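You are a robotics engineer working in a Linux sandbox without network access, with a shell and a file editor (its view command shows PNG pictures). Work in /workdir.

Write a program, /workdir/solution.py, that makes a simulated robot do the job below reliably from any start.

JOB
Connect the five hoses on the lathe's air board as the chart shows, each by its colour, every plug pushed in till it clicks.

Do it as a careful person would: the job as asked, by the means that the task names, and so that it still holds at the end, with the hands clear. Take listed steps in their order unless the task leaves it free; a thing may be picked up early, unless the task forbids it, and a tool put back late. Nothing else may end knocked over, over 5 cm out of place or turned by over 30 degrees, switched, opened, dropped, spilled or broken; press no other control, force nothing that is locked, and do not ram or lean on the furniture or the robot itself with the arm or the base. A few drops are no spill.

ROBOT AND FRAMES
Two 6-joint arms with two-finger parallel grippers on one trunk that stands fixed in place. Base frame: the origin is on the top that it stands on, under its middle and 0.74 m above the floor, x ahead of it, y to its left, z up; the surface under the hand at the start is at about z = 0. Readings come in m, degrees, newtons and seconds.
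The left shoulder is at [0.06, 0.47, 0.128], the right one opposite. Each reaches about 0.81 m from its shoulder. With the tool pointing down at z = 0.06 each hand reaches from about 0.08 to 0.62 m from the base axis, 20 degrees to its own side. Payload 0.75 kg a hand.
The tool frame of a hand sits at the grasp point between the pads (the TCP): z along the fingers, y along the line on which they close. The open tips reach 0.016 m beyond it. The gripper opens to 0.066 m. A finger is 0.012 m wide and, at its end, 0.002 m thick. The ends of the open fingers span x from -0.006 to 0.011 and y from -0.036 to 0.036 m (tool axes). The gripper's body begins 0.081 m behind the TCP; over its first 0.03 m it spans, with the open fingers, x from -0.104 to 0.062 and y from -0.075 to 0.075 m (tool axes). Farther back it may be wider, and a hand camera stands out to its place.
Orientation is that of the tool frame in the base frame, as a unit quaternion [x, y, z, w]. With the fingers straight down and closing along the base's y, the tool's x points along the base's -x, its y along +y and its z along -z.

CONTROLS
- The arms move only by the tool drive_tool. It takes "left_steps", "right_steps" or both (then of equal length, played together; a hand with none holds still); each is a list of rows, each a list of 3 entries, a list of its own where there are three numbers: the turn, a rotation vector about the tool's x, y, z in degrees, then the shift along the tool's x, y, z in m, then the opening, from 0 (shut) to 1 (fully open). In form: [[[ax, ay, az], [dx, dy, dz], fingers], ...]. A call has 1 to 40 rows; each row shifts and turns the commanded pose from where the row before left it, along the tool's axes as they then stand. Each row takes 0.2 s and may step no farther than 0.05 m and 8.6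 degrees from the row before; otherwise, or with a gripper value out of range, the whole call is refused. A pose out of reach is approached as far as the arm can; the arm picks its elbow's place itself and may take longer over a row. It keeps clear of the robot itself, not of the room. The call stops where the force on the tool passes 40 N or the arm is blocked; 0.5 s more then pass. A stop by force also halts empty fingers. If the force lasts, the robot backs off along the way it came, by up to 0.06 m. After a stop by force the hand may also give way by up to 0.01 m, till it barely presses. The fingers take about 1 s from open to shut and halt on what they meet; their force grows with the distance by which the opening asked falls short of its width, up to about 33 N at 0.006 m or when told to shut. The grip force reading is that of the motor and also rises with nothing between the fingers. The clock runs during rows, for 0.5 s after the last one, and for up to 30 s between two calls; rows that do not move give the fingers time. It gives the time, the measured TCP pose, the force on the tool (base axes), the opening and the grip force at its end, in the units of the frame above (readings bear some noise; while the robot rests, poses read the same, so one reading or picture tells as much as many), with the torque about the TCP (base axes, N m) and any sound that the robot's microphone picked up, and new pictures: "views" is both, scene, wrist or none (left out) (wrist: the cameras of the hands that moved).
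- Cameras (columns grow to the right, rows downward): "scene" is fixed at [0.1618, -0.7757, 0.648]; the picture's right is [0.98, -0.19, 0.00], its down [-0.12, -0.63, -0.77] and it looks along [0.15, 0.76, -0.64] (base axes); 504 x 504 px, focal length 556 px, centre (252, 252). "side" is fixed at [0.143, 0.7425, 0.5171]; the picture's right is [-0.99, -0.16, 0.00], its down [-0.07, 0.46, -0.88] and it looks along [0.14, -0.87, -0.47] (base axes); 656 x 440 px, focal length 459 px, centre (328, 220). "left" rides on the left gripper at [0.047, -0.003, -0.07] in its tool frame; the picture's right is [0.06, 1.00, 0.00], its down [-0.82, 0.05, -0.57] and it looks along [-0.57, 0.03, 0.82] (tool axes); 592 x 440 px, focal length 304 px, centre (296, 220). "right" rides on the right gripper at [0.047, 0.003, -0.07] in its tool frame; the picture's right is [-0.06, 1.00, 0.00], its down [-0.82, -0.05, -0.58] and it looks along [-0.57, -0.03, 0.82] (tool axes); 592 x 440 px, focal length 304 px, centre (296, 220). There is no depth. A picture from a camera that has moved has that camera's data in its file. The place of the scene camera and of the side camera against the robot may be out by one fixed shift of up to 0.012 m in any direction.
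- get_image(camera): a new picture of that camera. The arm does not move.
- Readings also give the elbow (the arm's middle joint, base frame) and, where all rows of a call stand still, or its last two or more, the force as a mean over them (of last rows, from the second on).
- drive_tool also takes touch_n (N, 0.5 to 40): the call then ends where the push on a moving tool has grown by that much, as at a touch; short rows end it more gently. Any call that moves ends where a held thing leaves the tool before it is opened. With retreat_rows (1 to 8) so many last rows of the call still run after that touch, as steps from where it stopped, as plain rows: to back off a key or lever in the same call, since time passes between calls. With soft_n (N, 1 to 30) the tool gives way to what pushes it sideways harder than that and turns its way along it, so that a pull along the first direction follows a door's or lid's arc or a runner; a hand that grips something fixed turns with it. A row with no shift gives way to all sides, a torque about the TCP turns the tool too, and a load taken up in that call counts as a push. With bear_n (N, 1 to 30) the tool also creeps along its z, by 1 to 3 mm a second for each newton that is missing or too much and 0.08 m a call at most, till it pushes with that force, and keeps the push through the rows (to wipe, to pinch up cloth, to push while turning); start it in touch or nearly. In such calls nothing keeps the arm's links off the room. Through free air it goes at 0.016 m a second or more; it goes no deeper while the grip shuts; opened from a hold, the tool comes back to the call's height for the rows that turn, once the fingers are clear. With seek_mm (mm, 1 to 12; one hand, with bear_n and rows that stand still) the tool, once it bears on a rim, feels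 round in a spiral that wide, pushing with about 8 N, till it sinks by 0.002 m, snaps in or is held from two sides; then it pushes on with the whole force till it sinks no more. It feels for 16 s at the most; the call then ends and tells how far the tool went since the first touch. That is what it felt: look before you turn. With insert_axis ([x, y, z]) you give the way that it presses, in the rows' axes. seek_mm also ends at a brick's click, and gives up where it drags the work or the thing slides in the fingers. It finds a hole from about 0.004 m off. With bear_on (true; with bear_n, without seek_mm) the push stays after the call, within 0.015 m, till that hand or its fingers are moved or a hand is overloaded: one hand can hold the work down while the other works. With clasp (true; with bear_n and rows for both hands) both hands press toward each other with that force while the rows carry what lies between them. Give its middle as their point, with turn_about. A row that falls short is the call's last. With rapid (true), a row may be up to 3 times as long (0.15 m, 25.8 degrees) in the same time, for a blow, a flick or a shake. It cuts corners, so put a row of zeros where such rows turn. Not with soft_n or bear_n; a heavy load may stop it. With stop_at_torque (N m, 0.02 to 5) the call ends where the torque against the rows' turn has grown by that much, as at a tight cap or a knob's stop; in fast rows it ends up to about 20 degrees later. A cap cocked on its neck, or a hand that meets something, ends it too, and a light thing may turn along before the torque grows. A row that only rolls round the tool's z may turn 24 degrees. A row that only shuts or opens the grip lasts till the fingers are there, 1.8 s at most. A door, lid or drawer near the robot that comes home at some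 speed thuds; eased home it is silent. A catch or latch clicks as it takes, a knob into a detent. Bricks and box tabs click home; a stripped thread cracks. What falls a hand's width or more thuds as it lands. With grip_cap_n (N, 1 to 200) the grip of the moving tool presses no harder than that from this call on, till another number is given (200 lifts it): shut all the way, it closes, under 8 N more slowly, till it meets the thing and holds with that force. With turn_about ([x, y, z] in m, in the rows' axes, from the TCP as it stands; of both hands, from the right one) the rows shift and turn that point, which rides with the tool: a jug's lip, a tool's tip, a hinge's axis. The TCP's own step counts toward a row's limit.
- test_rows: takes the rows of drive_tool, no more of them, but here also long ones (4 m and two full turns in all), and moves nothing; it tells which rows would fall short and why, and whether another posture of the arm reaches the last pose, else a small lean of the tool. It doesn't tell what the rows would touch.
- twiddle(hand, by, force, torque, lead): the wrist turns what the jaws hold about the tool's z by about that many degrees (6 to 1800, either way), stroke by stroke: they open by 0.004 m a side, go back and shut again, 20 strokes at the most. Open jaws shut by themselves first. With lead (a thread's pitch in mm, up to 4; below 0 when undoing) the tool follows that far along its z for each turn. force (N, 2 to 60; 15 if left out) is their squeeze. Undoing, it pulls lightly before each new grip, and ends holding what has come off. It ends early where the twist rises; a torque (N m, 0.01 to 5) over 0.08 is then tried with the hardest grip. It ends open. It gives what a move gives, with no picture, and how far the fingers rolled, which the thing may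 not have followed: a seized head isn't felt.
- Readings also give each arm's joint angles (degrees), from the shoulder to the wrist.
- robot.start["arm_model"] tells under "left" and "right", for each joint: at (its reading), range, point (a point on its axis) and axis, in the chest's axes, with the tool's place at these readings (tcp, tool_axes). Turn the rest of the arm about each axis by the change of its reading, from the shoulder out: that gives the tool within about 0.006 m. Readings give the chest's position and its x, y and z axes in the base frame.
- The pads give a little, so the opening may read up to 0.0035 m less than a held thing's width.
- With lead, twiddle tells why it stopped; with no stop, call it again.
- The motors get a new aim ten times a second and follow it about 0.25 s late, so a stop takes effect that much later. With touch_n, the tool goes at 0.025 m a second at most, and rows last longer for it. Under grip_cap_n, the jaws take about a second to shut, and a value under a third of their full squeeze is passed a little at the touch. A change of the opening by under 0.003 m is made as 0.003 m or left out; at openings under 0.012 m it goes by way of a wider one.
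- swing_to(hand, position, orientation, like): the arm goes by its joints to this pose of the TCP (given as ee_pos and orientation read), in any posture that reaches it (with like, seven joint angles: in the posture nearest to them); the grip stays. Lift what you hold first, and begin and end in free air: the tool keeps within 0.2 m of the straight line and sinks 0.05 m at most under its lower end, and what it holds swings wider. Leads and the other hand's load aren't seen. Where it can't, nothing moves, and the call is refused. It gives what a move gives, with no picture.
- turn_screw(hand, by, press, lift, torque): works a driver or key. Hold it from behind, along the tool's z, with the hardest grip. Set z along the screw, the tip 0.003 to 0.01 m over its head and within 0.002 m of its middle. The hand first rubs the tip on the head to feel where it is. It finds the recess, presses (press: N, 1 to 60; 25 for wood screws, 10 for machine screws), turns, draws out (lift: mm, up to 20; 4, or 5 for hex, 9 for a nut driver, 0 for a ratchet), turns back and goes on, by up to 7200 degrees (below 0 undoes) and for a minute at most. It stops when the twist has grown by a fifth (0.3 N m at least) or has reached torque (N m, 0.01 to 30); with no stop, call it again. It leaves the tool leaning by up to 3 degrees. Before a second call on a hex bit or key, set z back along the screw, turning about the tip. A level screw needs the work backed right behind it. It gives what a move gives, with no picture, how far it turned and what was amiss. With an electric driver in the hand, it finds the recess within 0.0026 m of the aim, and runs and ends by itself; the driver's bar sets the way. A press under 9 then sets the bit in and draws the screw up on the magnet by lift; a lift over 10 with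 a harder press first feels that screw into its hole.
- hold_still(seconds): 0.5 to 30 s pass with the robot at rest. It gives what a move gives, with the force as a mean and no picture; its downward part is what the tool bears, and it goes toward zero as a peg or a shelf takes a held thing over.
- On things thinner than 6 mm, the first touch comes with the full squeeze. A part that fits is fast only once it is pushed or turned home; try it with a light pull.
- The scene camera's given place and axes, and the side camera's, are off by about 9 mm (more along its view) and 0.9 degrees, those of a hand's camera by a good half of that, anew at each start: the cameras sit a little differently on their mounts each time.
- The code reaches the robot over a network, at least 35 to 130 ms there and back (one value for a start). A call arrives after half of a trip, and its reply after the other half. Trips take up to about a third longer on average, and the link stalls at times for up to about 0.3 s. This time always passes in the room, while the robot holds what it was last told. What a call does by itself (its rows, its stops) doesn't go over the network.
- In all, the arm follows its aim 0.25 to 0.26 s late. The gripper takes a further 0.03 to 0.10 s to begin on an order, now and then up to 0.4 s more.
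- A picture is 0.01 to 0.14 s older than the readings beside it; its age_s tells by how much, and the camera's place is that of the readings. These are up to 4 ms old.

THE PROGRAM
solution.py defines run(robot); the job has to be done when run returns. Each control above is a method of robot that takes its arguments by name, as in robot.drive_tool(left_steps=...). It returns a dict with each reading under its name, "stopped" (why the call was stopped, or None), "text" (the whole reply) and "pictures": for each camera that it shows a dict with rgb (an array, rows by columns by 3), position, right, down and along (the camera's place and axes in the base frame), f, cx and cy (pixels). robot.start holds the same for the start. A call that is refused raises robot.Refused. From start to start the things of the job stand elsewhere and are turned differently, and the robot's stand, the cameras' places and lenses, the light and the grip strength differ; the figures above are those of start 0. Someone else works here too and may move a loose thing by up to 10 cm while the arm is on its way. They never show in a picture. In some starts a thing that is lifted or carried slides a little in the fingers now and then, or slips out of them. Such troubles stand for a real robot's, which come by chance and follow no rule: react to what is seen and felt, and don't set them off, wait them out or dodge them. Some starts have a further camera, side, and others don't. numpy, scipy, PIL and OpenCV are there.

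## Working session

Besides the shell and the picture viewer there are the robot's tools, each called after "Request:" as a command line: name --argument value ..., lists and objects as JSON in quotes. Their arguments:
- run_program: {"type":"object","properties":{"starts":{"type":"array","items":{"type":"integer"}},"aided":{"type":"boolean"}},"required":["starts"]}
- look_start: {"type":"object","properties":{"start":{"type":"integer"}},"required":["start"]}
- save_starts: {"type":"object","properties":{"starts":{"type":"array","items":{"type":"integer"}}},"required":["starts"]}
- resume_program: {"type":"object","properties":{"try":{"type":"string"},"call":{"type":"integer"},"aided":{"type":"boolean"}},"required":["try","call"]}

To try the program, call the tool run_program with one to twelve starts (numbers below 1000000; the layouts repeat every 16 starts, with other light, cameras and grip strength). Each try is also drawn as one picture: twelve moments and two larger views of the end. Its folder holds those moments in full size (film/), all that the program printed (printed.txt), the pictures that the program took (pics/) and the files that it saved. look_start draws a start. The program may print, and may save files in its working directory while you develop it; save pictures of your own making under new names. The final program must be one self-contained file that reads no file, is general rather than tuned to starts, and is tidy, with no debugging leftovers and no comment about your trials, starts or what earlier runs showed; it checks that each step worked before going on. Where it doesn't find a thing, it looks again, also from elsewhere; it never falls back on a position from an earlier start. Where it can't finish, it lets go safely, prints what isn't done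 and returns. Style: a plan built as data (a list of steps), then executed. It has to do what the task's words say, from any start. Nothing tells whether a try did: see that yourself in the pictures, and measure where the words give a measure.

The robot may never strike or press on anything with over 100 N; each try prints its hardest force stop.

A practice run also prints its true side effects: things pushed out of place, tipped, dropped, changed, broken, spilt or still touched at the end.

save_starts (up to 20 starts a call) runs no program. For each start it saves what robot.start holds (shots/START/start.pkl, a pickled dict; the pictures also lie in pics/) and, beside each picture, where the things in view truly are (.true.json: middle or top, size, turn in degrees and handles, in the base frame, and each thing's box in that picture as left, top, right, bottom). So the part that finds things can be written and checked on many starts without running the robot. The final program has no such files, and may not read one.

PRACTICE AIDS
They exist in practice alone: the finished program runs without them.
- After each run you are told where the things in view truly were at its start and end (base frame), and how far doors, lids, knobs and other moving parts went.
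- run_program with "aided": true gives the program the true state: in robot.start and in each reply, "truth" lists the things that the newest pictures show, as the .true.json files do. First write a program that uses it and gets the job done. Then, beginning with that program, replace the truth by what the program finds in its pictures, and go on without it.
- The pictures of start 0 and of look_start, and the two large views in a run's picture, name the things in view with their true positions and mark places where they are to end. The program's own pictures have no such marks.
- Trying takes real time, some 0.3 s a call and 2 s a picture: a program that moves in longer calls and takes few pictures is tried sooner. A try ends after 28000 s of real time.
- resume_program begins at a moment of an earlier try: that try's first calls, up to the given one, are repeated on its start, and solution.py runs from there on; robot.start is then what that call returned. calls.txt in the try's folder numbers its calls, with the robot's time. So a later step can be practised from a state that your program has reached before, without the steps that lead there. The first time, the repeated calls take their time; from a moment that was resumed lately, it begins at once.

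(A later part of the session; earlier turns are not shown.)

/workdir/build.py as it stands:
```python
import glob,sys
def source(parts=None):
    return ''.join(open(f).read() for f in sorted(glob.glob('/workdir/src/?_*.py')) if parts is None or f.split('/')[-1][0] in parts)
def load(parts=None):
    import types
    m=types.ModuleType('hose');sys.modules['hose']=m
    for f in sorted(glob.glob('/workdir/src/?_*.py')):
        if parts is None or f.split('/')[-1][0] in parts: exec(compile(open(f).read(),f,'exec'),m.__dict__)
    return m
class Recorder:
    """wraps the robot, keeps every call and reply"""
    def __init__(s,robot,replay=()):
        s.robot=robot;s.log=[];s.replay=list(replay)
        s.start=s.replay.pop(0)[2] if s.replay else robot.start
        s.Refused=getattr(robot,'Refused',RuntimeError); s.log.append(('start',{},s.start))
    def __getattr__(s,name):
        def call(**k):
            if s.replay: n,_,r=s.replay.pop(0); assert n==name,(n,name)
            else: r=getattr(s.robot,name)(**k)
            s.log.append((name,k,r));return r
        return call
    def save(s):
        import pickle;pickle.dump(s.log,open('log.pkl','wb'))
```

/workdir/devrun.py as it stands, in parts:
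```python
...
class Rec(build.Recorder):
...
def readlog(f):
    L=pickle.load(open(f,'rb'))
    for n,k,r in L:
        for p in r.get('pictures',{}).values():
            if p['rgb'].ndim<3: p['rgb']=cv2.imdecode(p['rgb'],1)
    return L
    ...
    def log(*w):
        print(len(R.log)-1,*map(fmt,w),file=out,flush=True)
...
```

```bash
cd /workdir
python3 - <<'EOF'
import devrun,collections,numpy as np
L=devrun.readlog('runs/018_start0/log.pkl')
base=set(L[227][2])
for i in range(222,len(L)):
    r=L[i][2];x={k:r[k] for k in r if k not in base and 'mean' not in k}
    if x: print(i,str(x)[:300])
print(sorted(base))
for d in ('017_start14','017_start2','017_start0','017_start10'):
    L=devrun.readlog(f'runs/{d}/log.pkl')
    for i,(n,k,r) in enumerate(L[1:],1):
        x={k:r[k] for k in r if k not in base and 'mean' not in k and k not in('taken','camera')}
        if x: print(d,i,str(x)[:200])
EOF
sed -n '230,234p' runs/018_start0/calls.txt; tail -5 runs/018_start0/printed.txt
```

```text
222 {"right joints allow a turn about the tool's z of": [160.0, -180.0]}
232 {'heard': 'snap'}
245 {'stops so far': '1, the hardest at 40 N', 'stopped in row 6 (left hand)': 'the force on the tool passed its limit at 40 N (the readings are from after the stop); the commanded pose is now the measured one'}
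246 {'stops so far': '1, the hardest at 40 N'}
247 {'stops so far': '1, the hardest at 40 N'}
248 {'stops so far': '1, the hardest at 40 N'}
249 {'stops so far': '1, the hardest at 40 N'}
250 {'stops so far': '1, the hardest at 40 N'}
251 {"right joints allow a turn about the tool's z of": [150.0, -190.0], 'stops so far': '1, the hardest at 40 N'}
252 {"right joints allow a turn about the tool's z of": [140.0, -210.0], 'stops so far': '1, the hardest at 40 N'}
253 {"right joints allow a turn about the tool's z of": [140.0, -210.0], 'stops so far': '1, the hardest at 40 N'}
254 {"right joints allow a turn about the tool's z of": [140.0, -210.0], 'stops so far': '1, the hardest at 40 N'}
255 {"right joints allow a turn about the tool's z of": [140.0, -210.0], 'stops so far': '1, the hardest at 40 N'}
256 {"right joints allow a turn about the tool's z of": [140.0, -210.0], 'stops so far': '1, the hardest at 40 N'}
257 {"right joints allow a turn about the tool's z of": [140.0, -210.0], 'stops so far': '1, the hardest at 40 N'}
258 {"right joints allow a turn about the tool's z of": [140.0, -210.0], 'stops so far': '1, the hardest at 40 N'}
259 {"right joints allow a turn about the tool's z of": [140.0, -210.0], 'stops so far': '1, the hardest at 40 N'}
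260 {"right joints allow a turn about the tool's z of": [140.0, -210.0], 'stops so far': '1, the hardest at 40 N'}
261 {"right joints allow a turn about the tool's z of": [140.0, -210.0], 'stops so far': '1, the hardest at 40 N'}
262 {"right joints allow a turn about the tool's z of": [140.0, -210.0], 'heard': 'snap', 'stops so far': '1, the hardest at 40 N'}
263 {"right joints allow a turn about the tool's z of": [140.0, -210.0], 'stops so far': '1, the hardest at 40 N'}
264 {"right joints allow a turn about the tool's z of": [140.0, -210.0], 'stops so far': '1, the hardest at 40 N'}
265 {"right joints allow a turn about the tool's z of": [140.0, -200.0], 'stops so far': '1, the hardest at 40 N'}
266 {"right joints allow a turn about the tool's z of": [150.0, -190.0], 'stops so far': '1, the hardest at 40 N'}
267 {"right joints allow a turn about the tool's z of": [120.0, -220.0], 'stops so far': '1, the hardest at 40 N'}
268 {"right joints allow a turn about the tool's z of": [110.0, -240.0], 'stops so far': '1, the hardest at 40 N'}
269 {"right joints allow a turn about the tool's z of": [110.0, -240.0], 'stops so far': '1, the hardest at 40 N'}
270 {"right joints allow a turn about the tool's z of": [110.0, -240.0], 'stops so far': '1, the hardest at 40 N'}
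271 {"right joints allow a turn about the tool's z of": [110.0, -230.0], 'the right tool went since the first touch': [0.003, 0.0016, -0.0006], 'stops so far': '2, the hardest at 40 N', 'stopped in row 15 (right hand)': 'the force on the tool passed its limit at 40 N (the readings are from after the sto
272 {"right joints allow a turn about the tool's z of": [110.0, -230.0], 'stops so far': '2, the hardest at 40 N'}
273 {"right joints allow a turn about the tool's z of": [110.0, -230.0], 'stops so far': '2, the hardest at 40 N'}
274 {"right joints allow a turn about the tool's z of": [110.0, -230.0], 'stops so far': '2, the hardest at 40 N'}
275 {"right joints allow a turn about the tool's z of": [120.0, -220.0], 'stops so far': '2, the hardest at 40 N'}
['chest axes', 'chest position', "left joints allow a turn about the tool's z of", 'left_ee_pos', 'left_elbow', 'left_finger_force', 'left_finger_gap', 'left_force', 'left_joint angles', 'left_orientation', 'left_torque', 'pictures', 'right_ee_pos', 'right_elbow', 'right_finger_force', 'right_finger_gap', 'right_force', 'right_joint angles', 'right_orientation', 'right_torque', 'stopped', 't', 'truth']
017_start14 1 {"right joints allow a turn about the tool's z of": [120.0, -220.0]}
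017_start14 2 {"right joints allow a turn about the tool's z of": [110.0, -240.0]}
017_start14 3 {"right joints allow a turn about the tool's z of": [100.0, -240.0]}
017_start14 4 {"right joints allow a turn about the tool's z of": [110.0, -240.0]}
017_start14 5 {"right joints allow a turn about the tool's z of": [100.0, -240.0]}
017_start14 6 {"right joints allow a turn about the tool's z of": [120.0, -230.0]}
017_start14 7 {"right joints allow a turn about the tool's z of": [130.0, -210.0]}
017_start14 8 {"right joints allow a turn about the tool's z of": [140.0, -210.0]}
017_start14 9 {"right joints allow a turn about the tool's z of": [60.0, -290.0]}
017_start14 10 {"right joints allow a turn about the tool's z of": [40.0, -310.0]}
017_start14 11 {"right joints allow a turn about the tool's z of": [40.0, -310.0]}
017_start14 12 {"right joints allow a turn about the tool's z of": [40.0, -310.0]}
017_start14 13 {"right joints allow a turn about the tool's z of": [130.0, -210.0]}
017_start14 14 {"right joints allow a turn about the tool's z of": [140.0, -200.0]}
017_start14 15 {"right joints allow a turn about the tool's z of": [140.0, -200.0]}
017_start14 16 {"right joints allow a turn about the tool's z of": [140.0, -200.0]}
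017_start14 17 {"right joints allow a turn about the tool's z of": [140.0, -200.0]}
017_start14 18 {"right joints allow a turn about the tool's z of": [140.0, -200.0]}
017_start14 19 {"right joints allow a turn about the tool's z of": [140.0, -200.0]}
017_start14 20 {"right joints allow a turn about the tool's z of": [140.0, -200.0], 'the right tool went since the first touch': [0.0062, 0.0003, 0.0023], 'stopped in row 2 (right hand)': 'it sank and bears again, o
017_start14 21 {"right joints allow a turn about the tool's z of": [140.0, -200.0], 'heard': 'snap'}
017_start14 22 {"right joints allow a turn about the tool's z of": [140.0, -200.0]}
017_start14 23 {"right joints allow a turn about the tool's z of": [140.0, -200.0]}
017_start14 24 {"right joints allow a turn about the tool's z of": [140.0, -200.0]}
017_start14 25 {"right joints allow a turn about the tool's z of": [150.0, -200.0]}
017_start14 26 {"right joints allow a turn about the tool's z of": [110.0, -230.0]}
017_start14 27 {"right joints allow a turn about the tool's z of": [130.0, -210.0]}
017_start14 28 {"right joints allow a turn about the tool's z of": [140.0, -210.0]}
017_start14 29 {"right joints allow a turn about the tool's z of": [200.0, -140.0]}
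017_start14 30 {"right joints allow a turn about the tool's z of": [220.0, -120.0]}
017_start14 31 {"right joints allow a turn about the tool's z of": [230.0, -120.0]}
017_start14 32 {"right joints allow a turn about the tool's z of": [230.0, -120.0]}
017_start14 33 {"right joints allow a turn about the tool's z of": [110.0, -240.0]}
017_start14 34 {"right joints allow a turn about the tool's z of": [110.0, -240.0]}
017_start14 35 {"right joints allow a turn about the tool's z of": [110.0, -230.0]}
017_start14 36 {"right joints allow a turn about the tool's z of": [110.0, -230.0]}
017_start14 37 {"right joints allow a turn about the tool's z of": [110.0, -230.0]}
017_start14 38 {"right joints allow a turn about the tool's z of": [110.0, -230.0]}
017_start14 39 {"right joints allow a turn about the tool's z of": [110.0, -230.0]}
017_start14 40 {"right joints allow a turn about the tool's z of": [110.0, -230.0]}
017_start14 41 {"right joints allow a turn about the tool's z of": [110.0, -230.0]}
017_start14 42 {"right joints allow a turn about the tool's z of": [110.0, -230.0]}
017_start14 43 {"right joints allow a turn about the tool's z of": [130.0, -220.0]}
017_start14 44 {"right joints allow a turn about the tool's z of": [110.0, -230.0]}
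017_start14 45 {"right joints allow a turn about the tool's z of": [130.0, -210.0]}
017_start14 46 {"right joints allow a turn about the tool's z of": [140.0, -210.0]}
017_start14 47 {"right joints allow a turn about the tool's z of": [190.0, -150.0]}
017_start14 48 {"right joints allow a turn about the tool's z of": [190.0, -150.0]}
017_start14 49 {"right joints allow a turn about the tool's z of": [190.0, -150.0]}
017_start14 50 {"right joints allow a turn about the tool's z of": [190.0, -150.0]}
017_start14 51 {"right joints allow a turn about the tool's z of": [90.0, -250.0]}
017_start14 52 {"right joints allow a turn about the tool's z of": [100.0, -250.0]}
017_start14 53 {"right joints allow a turn about the tool's z of": [100.0, -250.0]}
017_start14 54 {"right joints allow a turn about the tool's z of": [100.0, -240.0]}
017_start14 55 {"right joints allow a turn about the tool's z of": [100.0, -240.0]}
017_start14 56 {"right joints allow a turn about the tool's z of": [100.0, -240.0]}
017_start14 57 {"right joints allow a turn about the tool's z of": [100.0, -240.0]}
017_start14 58 {"right joints allow a turn about the tool's z of": [100.0, -240.0]}
017_start14 59 {"right joints allow a turn about the tool's z of": [100.0, -240.0]}
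017_start14 60 {"right joints allow a turn about the tool's z of": [100.0, -240.0]}
017_start14 61 {"right joints allow a turn about the tool's z of": [100.0, -240.0]}
017_start14 62 {"right joints allow a turn about the tool's z of": [120.0, -220.0]}
017_start14 63 {"right joints allow a turn about the tool's z of": [110.0, -230.0]}
017_start14 64 {"right joints allow a turn about the tool's z of": [130.0, -210.0]}
017_start14 65 {"right joints allow a turn about the tool's z of": [140.0, -210.0]}
017_start14 66 {"right joints allow a turn about the tool's z of": [320.0, -20.0]}
017_start14 67 {"right joints allow a turn about the tool's z of": [330.0, -10.0]}
017_start14 68 {"right joints allow a turn about the tool's z of": [330.0, -10.0]}
017_start14 69 {"right joints allow a turn about the tool's z of": [330.0, -10.0]}
017_start14 70 {"right joints allow a turn about the tool's z of": [100.0, -240.0]}
017_start14 71 {"right joints allow a turn about the tool's z of": [100.0, -240.0]}
017_start14 72 {"right joints allow a turn about the tool's z of": [100.0, -240.0]}
017_start14 73 {"right joints allow a turn about the tool's z of": [100.0, -240.0]}
017_start14 74 {"right joints allow a turn about the tool's z of": [100.0, -240.0]}
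017_start14 75 {"right joints allow a turn about the tool's z of": [100.0, -240.0]}
017_start14 76 {"right joints allow a turn about the tool's z of": [100.0, -240.0]}
017_start14 77 {"right joints allow a turn about the tool's z of": [110.0, -240.0]}
017_start14 78 {"right joints allow a turn about the tool's z of": [110.0, -240.0]}
017_start14 79 {"right joints allow a turn about the tool's z of": [110.0, -240.0]}
017_start14 80 {"right joints allow a turn about the tool's z of": [110.0, -230.0]}
017_start14 81 {"right joints allow a turn about the tool's z of": [120.0, -230.0]}
017_start14 82 {"right joints allow a turn about the tool's z of": [130.0, -210.0]}
017_start14 83 {"right joints allow a turn about the tool's z of": [140.0, -210.0]}
017_start14 84 {"right joints allow a turn about the tool's z of": [160.0, -190.0]}
017_start14 91 {"right joints allow a turn about the tool's z of": [110.0, -230.0]}
017_start14 92 {"right joints allow a turn about the tool's z of": [130.0, -210.0]}
017_start14 93 {"right joints allow a turn about the tool's z of": [140.0, -210.0]}
017_start14 94 {"right joints allow a turn about the tool's z of": [160.0, -190.0]}
017_start14 109 {'the left tool went since the first touch': [0.0063, 0.0002, 0.0013], 'stopped in row 2 (left hand)': 'it sank and bears again, or is held from two sides; the commanded pose is now the measured one'}
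017_start14 111 {'heard': 'snap'}
017_start14 115 {"right joints allow a turn about the tool's z of": [110.0, -230.0]}
017_start14 116 {"right joints allow a turn about the tool's z of": [130.0, -210.0]}
017_start14 117 {"right joints allow a turn about the tool's z of": [140.0, -210.0]}
017_start14 118 {"right joints allow a turn about the tool's z of": [160.0, -190.0]}
017_start14 133 {"right joints allow a turn about the tool's z of": [110.0, -230.0]}
017_start14 134 {"right joints allow a turn about the tool's z of": [130.0, -210.0]}
017_start14 135 {"right joints allow a turn about the tool's z of": [140.0, -210.0]}
017_start14 136 {"right joints allow a turn about the tool's z of": [190.0, -150.0]}
017_start14 137 {"right joints allow a turn about the tool's z of": [210.0, -140.0]}
017_start14 138 {"right joints allow a turn about the tool's z of": [210.0, -140.0]}
017_start14 139 {"right joints allow a turn about the tool's z of": [210.0, -140.0]}
017_start14 140 {"right joints allow a turn about the tool's z of": [120.0, -230.0]}
017_start14 141 {"right joints allow a turn about the tool's z of": [120.0, -220.0]}
017_start14 142 {"right joints allow a turn about the tool's z of": [120.0, -220.0]}
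017_start14 143 {"right joints allow a turn about the tool's z of": [130.0, -220.0]}
017_start14 144 {"right joints allow a turn about the tool's z of": [130.0, -220.0]}
017_start14 145 {"right joints allow a turn about the tool's z of": [130.0, -220.0]}
017_start14 146 {"right joints allow a turn about the tool's z of": [130.0, -220.0]}
017_start14 147 {"right joints allow a turn about the tool's z of": [130.0, -220.0]}
017_start14 148 {"right joints allow a turn about the tool's z of": [130.0, -220.0]}
017_start14 149 {"right joints allow a turn about the tool's z of": [130.0, -220.0]}
017_start14 150 {"right joints allow a turn about the tool's z of": [130.0, -220.0]}
017_start14 151 {"right joints allow a turn about the tool's z of": [130.0, -220.0]}
017_start14 152 {"right joints allow a turn about the tool's z of": [140.0, -210.0]}
017_start14 153 {"right joints allow a turn about the tool's z of": [120.0, -230.0]}
017_start14 154 {"right joints allow a turn about the tool's z of": [130.0, -210.0]}
017_start14 155 {"right joints allow a turn about the tool's z of": [140.0, -210.0]}
017_start14 156 {"right joints allow a turn about the tool's z of": [260.0, -80.0]}
017_start14 157 {"right joints allow a turn about the tool's z of": [300.0, -50.0]}
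017_start14 158 {"right joints allow a turn about the tool's z of": [300.0, -40.0]}
017_start14 159 {"right joints allow a turn about the tool's z of": [300.0, -40.0]}
017_start14 160 {"right joints allow a turn about the tool's z of": [100.0, -240.0]}
017_start14 161 {"right joints allow a turn about the tool's z of": [100.0, -240.0]}
017_start14 162 {"right joints allow a turn about the tool's z of": [110.0, -230.0]}
017_start14 163 {"right joints allow a turn about the tool's z of": [110.0, -230.0]}
017_start14 164 {"right joints allow a turn about the tool's z of": [110.0, -230.0]}
017_start14 165 {"right joints allow a turn about the tool's z of": [110.0, -230.0]}
017_start14 166 {"right joints allow a turn about the tool's z of": [110.0, -230.0]}
< truncated lines 164-1210 >
...allow a turn about the tool's z of": [160.0, -180.0]}
017_start0 228 {"right joints allow a turn about the tool's z of": [110.0, -230.0]}
017_start0 229 {"right joints allow a turn about the tool's z of": [120.0, -220.0]}
017_start0 230 {"right joints allow a turn about the tool's z of": [120.0, -220.0]}
017_start0 231 {"right joints allow a turn about the tool's z of": [140.0, -200.0]}
017_start0 232 {"right joints allow a turn about the tool's z of": [150.0, -190.0]}
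017_start0 233 {"right joints allow a turn about the tool's z of": [160.0, -180.0]}
017_start10 1 {"right joints allow a turn about the tool's z of": [120.0, -220.0]}
017_start10 2 {"right joints allow a turn about the tool's z of": [100.0, -240.0]}
017_start10 3 {"right joints allow a turn about the tool's z of": [100.0, -240.0]}
017_start10 4 {"right joints allow a turn about the tool's z of": [100.0, -240.0]}
017_start10 5 {"right joints allow a turn about the tool's z of": [90.0, -250.0]}
017_start10 6 {"right joints allow a turn about the tool's z of": [110.0, -230.0]}
017_start10 7 {"right joints allow a turn about the tool's z of": [130.0, -210.0]}
017_start10 8 {"right joints allow a turn about the tool's z of": [130.0, -210.0]}
017_start10 9 {"right joints allow a turn about the tool's z of": [50.0, -300.0]}
017_start10 10 {"right joints allow a turn about the tool's z of": [10.0, -340.0]}
017_start10 11 {"right joints allow a turn about the tool's z of": [0.0, -340.0]}
017_start10 12 {"right joints allow a turn about the tool's z of": [0.0, -340.0]}
017_start10 13 {"right joints allow a turn about the tool's z of": [10.0, -330.0]}
017_start10 14 {"right joints allow a turn about the tool's z of": [10.0, -330.0]}
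017_start10 15 {"right joints allow a turn about the tool's z of": [20.0, -320.0]}
017_start10 16 {"right joints allow a turn about the tool's z of": [110.0, -230.0]}
017_start10 17 {"right joints allow a turn about the tool's z of": [130.0, -210.0]}
017_start10 18 {"right joints allow a turn about the tool's z of": [130.0, -210.0]}
017_start10 19 {"right joints allow a turn about the tool's z of": [20.0, -320.0]}
017_start10 20 {"right joints allow a turn about the tool's z of": [10.0, -330.0]}
017_start10 21 {"right joints allow a turn about the tool's z of": [10.0, -330.0]}
017_start10 22 {"right joints allow a turn about the tool's z of": [10.0, -330.0]}
017_start10 23 {"right joints allow a turn about the tool's z of": [100.0, -240.0]}
017_start10 24 {"right joints allow a turn about the tool's z of": [110.0, -240.0]}
017_start10 25 {"right joints allow a turn about the tool's z of": [110.0, -240.0]}
017_start10 26 {"right joints allow a turn about the tool's z of": [110.0, -240.0]}
017_start10 27 {"right joints allow a turn about the tool's z of": [110.0, -230.0]}
017_start10 28 {"right joints allow a turn about the tool's z of": [110.0, -230.0]}
017_start10 29 {"right joints allow a turn about the tool's z of": [110.0, -230.0]}
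017_start10 30 {"right joints allow a turn about the tool's z of": [110.0, -230.0]}
017_start10 31 {"right joints allow a turn about the tool's z of": [110.0, -230.0]}
017_start10 32 {"right joints allow a turn about the tool's z of": [110.0, -230.0]}
017_start10 33 {"right joints allow a turn about the tool's z of": [110.0, -230.0]}
017_start10 34 {"right joints allow a turn about the tool's z of": [120.0, -230.0]}
017_start10 35 {"right joints allow a turn about the tool's z of": [110.0, -230.0]}
017_start10 36 {"right joints allow a turn about the tool's z of": [130.0, -220.0]}
017_start10 37 {"right joints allow a turn about the tool's z of": [130.0, -210.0]}
017_start10 38 {"right joints allow a turn about the tool's z of": [210.0, -130.0]}
017_start10 39 {"right joints allow a turn about the tool's z of": [230.0, -110.0]}
017_start10 40 {"right joints allow a turn about the tool's z of": [230.0, -110.0]}
017_start10 41 {"right joints allow a turn about the tool's z of": [230.0, -110.0]}
017_start10 42 {"right joints allow a turn about the tool's z of": [100.0, -240.0]}
017_start10 43 {"right joints allow a turn about the tool's z of": [100.0, -240.0]}
017_start10 44 {"right joints allow a turn about the tool's z of": [100.0, -240.0]}
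017_start10 45 {"right joints allow a turn about the tool's z of": [100.0, -240.0]}
017_start10 46 {"right joints allow a turn about the tool's z of": [100.0, -240.0]}
017_start10 47 {"right joints allow a turn about the tool's z of": [100.0, -240.0]}
017_start10 48 {"right joints allow a turn about the tool's z of": [100.0, -240.0]}
017_start10 49 {"right joints allow a turn about the tool's z of": [110.0, -240.0]}
017_start10 50 {"right joints allow a turn about the tool's z of": [110.0, -240.0]}
017_start10 51 {"right joints allow a turn about the tool's z of": [110.0, -240.0]}
017_start10 52 {"right joints allow a turn about the tool's z of": [110.0, -240.0]}
017_start10 53 {"right joints allow a turn about the tool's z of": [110.0, -230.0]}
017_start10 54 {"right joints allow a turn about the tool's z of": [110.0, -230.0]}
017_start10 55 {"right joints allow a turn about the tool's z of": [130.0, -220.0]}
017_start10 56 {"right joints allow a turn about the tool's z of": [130.0, -210.0]}
017_start10 57 {"right joints allow a turn about the tool's z of": [30.0, -310.0]}
017_start10 58 {'right hand out of reach, approached as far as the arm can': "row 1 (row 1: the arm would meet the robot's body; short by 0.01 m and 3.0 degrees)", "right joints allow a turn about the tool's z of": 
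017_start10 59 {"right joints allow a turn about the tool's z of": [30.0, -50.0]}
017_start10 60 {"right joints allow a turn about the tool's z of": [30.0, -310.0]}
017_start10 61 {"right joints allow a turn about the tool's z of": [110.0, -230.0]}
017_start10 62 {"right joints allow a turn about the tool's z of": [130.0, -210.0]}
017_start10 63 {"right joints allow a turn about the tool's z of": [130.0, -210.0]}
017_start10 64 {"right joints allow a turn about the tool's z of": [150.0, -190.0]}
017_start10 83 {"right joints allow a turn about the tool's z of": [110.0, -230.0]}
017_start10 84 {"right joints allow a turn about the tool's z of": [130.0, -220.0]}
017_start10 85 {"right joints allow a turn about the tool's z of": [130.0, -210.0]}
017_start10 86 {"right joints allow a turn about the tool's z of": [150.0, -190.0]}
017_start10 101 {"right joints allow a turn about the tool's z of": [110.0, -230.0]}
017_start10 102 {"right joints allow a turn about the tool's z of": [130.0, -220.0]}
017_start10 103 {"right joints allow a turn about the tool's z of": [130.0, -210.0]}
017_start10 104 {"right joints allow a turn about the tool's z of": [150.0, -190.0]}
017_start10 122 {"right joints allow a turn about the tool's z of": [110.0, -230.0]}
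017_start10 123 {"right joints allow a turn about the tool's z of": [130.0, -210.0]}
017_start10 124 {"right joints allow a turn about the tool's z of": [130.0, -210.0]}
017_start10 125 {"right joints allow a turn about the tool's z of": [150.0, -190.0]}
017_start10 143 {"right joints allow a turn about the tool's z of": [110.0, -230.0]}
017_start10 144 {"right joints allow a turn about the tool's z of": [130.0, -220.0]}
017_start10 145 {"right joints allow a turn about the tool's z of": [130.0, -210.0]}
017_start10 146 {"right joints allow a turn about the tool's z of": [170.0, -170.0]}
017_start10 147 {"right joints allow a turn about the tool's z of": [170.0, -170.0]}
017_start10 148 {"right joints allow a turn about the tool's z of": [170.0, -170.0]}
017_start10 149 {"right joints allow a turn about the tool's z of": [170.0, -170.0]}
017_start10 150 {"right joints allow a turn about the tool's z of": [120.0, -230.0]}
017_start10 151 {"right joints allow a turn about the tool's z of": [120.0, -220.0]}
017_start10 152 {"right joints allow a turn about the tool's z of": [120.0, -220.0]}
017_start10 153 {"right joints allow a turn about the tool's z of": [130.0, -220.0]}
017_start10 154 {"right joints allow a turn about the tool's z of": [130.0, -220.0]}
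017_start10 155 {"right joints allow a turn about the tool's z of": [130.0, -220.0]}
017_start10 156 {"right joints allow a turn about the tool's z of": [130.0, -220.0]}
017_start10 157 {"right joints allow a turn about the tool's z of": [130.0, -220.0]}
017_start10 158 {"right joints allow a turn about the tool's z of": [130.0, -220.0]}
017_start10 159 {"right joints allow a turn about the tool's z of": [130.0, -220.0]}
017_start10 160 {"right joints allow a turn about the tool's z of": [130.0, -220.0]}
017_start10 161 {"right joints allow a turn about the tool's z of": [130.0, -220.0]}
017_start10 162 {"right joints allow a turn about the tool's z of": [130.0, -210.0]}
017_start10 163 {"right joints allow a turn about the tool's z of": [130.0, -210.0]}
017_start10 164 {"right joints allow a turn about the tool's z of": [110.0, -230.0]}
017_start10 165 {"right joints allow a turn about the tool's z of": [130.0, -220.0]}
017_start10 166 {"right joints allow a turn about the tool's z of": [130.0, -210.0]}
017_start10 167 {"right joints allow a turn about the tool's z of": [310.0, -40.0]}
017_start10 168 {"right joints allow a turn about the tool's z of": [310.0, -30.0]}
017_start10 169 {"right joints allow a turn about the tool's z of": [150.0, -10.0]}
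017_start10 170 {"right joints allow a turn about the tool's z of": [150.0, -10.0]}
017_start10 171 {"right joints allow a turn about the tool's z of": [100.0, -240.0]}
017_start10 172 {"right joints allow a turn about the tool's z of": [100.0, -240.0]}
017_start10 173 {"right joints allow a turn about the tool's z of": [110.0, -240.0]}
017_start10 174 {"right joints allow a turn about the tool's z of": [110.0, -230.0]}
017_start10 175 {"right joints allow a turn about the tool's z of": [110.0, -230.0]}
017_start10 176 {"right joints allow a turn about the tool's z of": [110.0, -230.0]}
017_start10 177 {"right joints allow a turn about the tool's z of": [110.0, -230.0]}
017_start10 178 {"right joints allow a turn about the tool's z of": [110.0, -230.0]}
017_start10 179 {"right joints allow a turn about the tool's z of": [110.0, -230.0]}
017_start10 180 {"right joints allow a turn about the tool's z of": [110.0, -230.0]}
017_start10 181 {"right joints allow a turn about the tool's z of": [120.0, -220.0]}
017_start10 182 {"right joints allow a turn about the tool's z of": [110.0, -230.0]}
017_start10 183 {"right joints allow a turn about the tool's z of": [130.0, -220.0]}
017_start10 184 {"right joints allow a turn about the tool's z of": [130.0, -210.0]}
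017_start10 185 {"right joints allow a turn about the tool's z of": [20.0, -320.0]}
017_start10 186 {'right hand out of reach, approached as far as the arm can': "row 1 (row 1: the arm would meet the robot's body; short by 0.016 m and 1.0 degrees)", "right joints allow a turn about the tool's z of":
017_start10 187 {"right joints allow a turn about the tool's z of": [20.0, -320.0]}
017_start10 188 {"right joints allow a turn about the tool's z of": [20.0, -320.0]}
017_start10 189 {"right joints allow a turn about the tool's z of": [110.0, -230.0]}
017_start10 190 {"right joints allow a turn about the tool's z of": [130.0, -210.0]}
017_start10 191 {"right joints allow a turn about the tool's z of": [130.0, -210.0]}
017_start10 192 {"right joints allow a turn about the tool's z of": [180.0, -160.0]}
017_start10 193 {"right joints allow a turn about the tool's z of": [190.0, -150.0]}
017_start10 194 {"right joints allow a turn about the tool's z of": [190.0, -150.0]}
017_start10 195 {"right joints allow a turn about the tool's z of": [190.0, -150.0]}
017_start10 196 {"right joints allow a turn about the tool's z of": [130.0, -210.0]}
017_start10 197 {"right joints allow a turn about the tool's z of": [130.0, -210.0]}
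017_start10 198 {"right joints allow a turn about the tool's z of": [140.0, -210.0]}
017_start10 199 {"right joints allow a turn about the tool's z of": [140.0, -210.0]}
017_start10 200 {"right joints allow a turn about the tool's z of": [140.0, -210.0]}
017_start10 201 {"right joints allow a turn about the tool's z of": [140.0, -210.0]}
017_start10 202 {"right joints allow a turn about the tool's z of": [140.0, -210.0]}
017_start10 203 {"right joints allow a turn about the tool's z of": [140.0, -200.0]}
017_start10 204 {"right joints allow a turn about the tool's z of": [140.0, -200.0]}
017_start10 205 {"right joints allow a turn about the tool's z of": [140.0, -200.0]}
017_start10 206 {"right joints allow a turn about the tool's z of": [140.0, -200.0]}
017_start10 207 {"right joints allow a turn about the tool's z of": [150.0, -200.0]}
017_start10 208 {"right joints allow a turn about the tool's z of": [110.0, -230.0]}
017_start10 209 {"right joints allow a turn about the tool's z of": [130.0, -210.0]}
017_start10 210 {"right joints allow a turn about the tool's z of": [130.0, -210.0]}
017_start10 211 {"right joints allow a turn about the tool's z of": [260.0, -90.0]}
017_start10 212 {"right joints allow a turn about the tool's z of": [290.0, -50.0]}
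017_start10 213 {"right joints allow a turn about the tool's z of": [290.0, -50.0]}
017_start10 214 {"right joints allow a turn about the tool's z of": [290.0, -50.0]}
017_start10 215 {"right joints allow a turn about the tool's z of": [100.0, -240.0]}
017_start10 216 {"right joints allow a turn about the tool's z of": [110.0, -240.0]}
017_start10 217 {"right joints allow a turn about the tool's z of": [110.0, -230.0]}
017_start10 218 {"right joints allow a turn about the tool's z of": [110.0, -230.0]}
017_start10 219 {"right joints allow a turn about the tool's z of": [110.0, -230.0]}
017_start10 220 {"right joints allow a turn about the tool's z of": [110.0, -230.0]}
017_start10 221 {"right joints allow a turn about the tool's z of": [110.0, -230.0]}
017_start10 222 {"right joints allow a turn about the tool's z of": [120.0, -230.0]}
017_start10 223 {"right joints allow a turn about the tool's z of": [120.0, -230.0]}
017_start10 224 {"right joints allow a turn about the tool's z of": [120.0, -230.0]}
017_start10 225 {"right joints allow a turn about the tool's z of": [120.0, -220.0]}
017_start10 226 {"right joints allow a turn about the tool's z of": [150.0, -190.0]}
017_start10 232 {"right joints allow a turn about the tool's z of": [110.0, -230.0]}
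017_start10 233 {"right joints allow a turn about the tool's z of": [120.0, -230.0]}
017_start10 234 {"right joints allow a turn about the tool's z of": [120.0, -220.0]}
017_start10 235 {"right joints allow a turn about the tool's z of": [130.0, -210.0]}
017_start10 236 {"right joints allow a turn about the tool's z of": [150.0, -200.0]}
017_start10 237 {"right joints allow a turn about the tool's z of": [150.0, -190.0]}
230 502.7 s drive_tool
231 503.7 s drive_tool
232 504.7 s drive_tool
233 505.7 s drive_tool
234 506.7 s drive_tool
```

```bash
cd /workdir && ls && cat solution.py && wc -l src/*.py
```

```text
__pycache__
an_j.py
anj.py
ank.py
build.py
cal1.pkl
cal1.py
capture.py
colstat.py
dev.py
devrun.py
ed.py
exp2.py
exp3.py
exp4.py
exp_head.py
kin.py
mont.py
pics
rep.py
runs
shots
show.py
solution.py
src
src_015
st.py
start0
t_bench.py
t_cal.py
t_feas.py
t_hand.py
t_held.py
t_plan.py
t_survey.py
truthplot.py
v
viewlog.py
vl.py
z.py
import sys;sys.path.insert(0,'/workdir')
import devrun,exp4
def run(robot): devrun.go(robot,devrun.readlog('/workdir/runs/017_start0/log.pkl')[:222],exp4.main)
  101 src/a_head.py
  185 src/b_arm.py
  120 src/c_see.py
  136 src/d_plug.py
  119 src/e_cal.py
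   82 src/f_bench.py
  196 src/g_plan.py
  415 src/h_job.py
 1354 total
```

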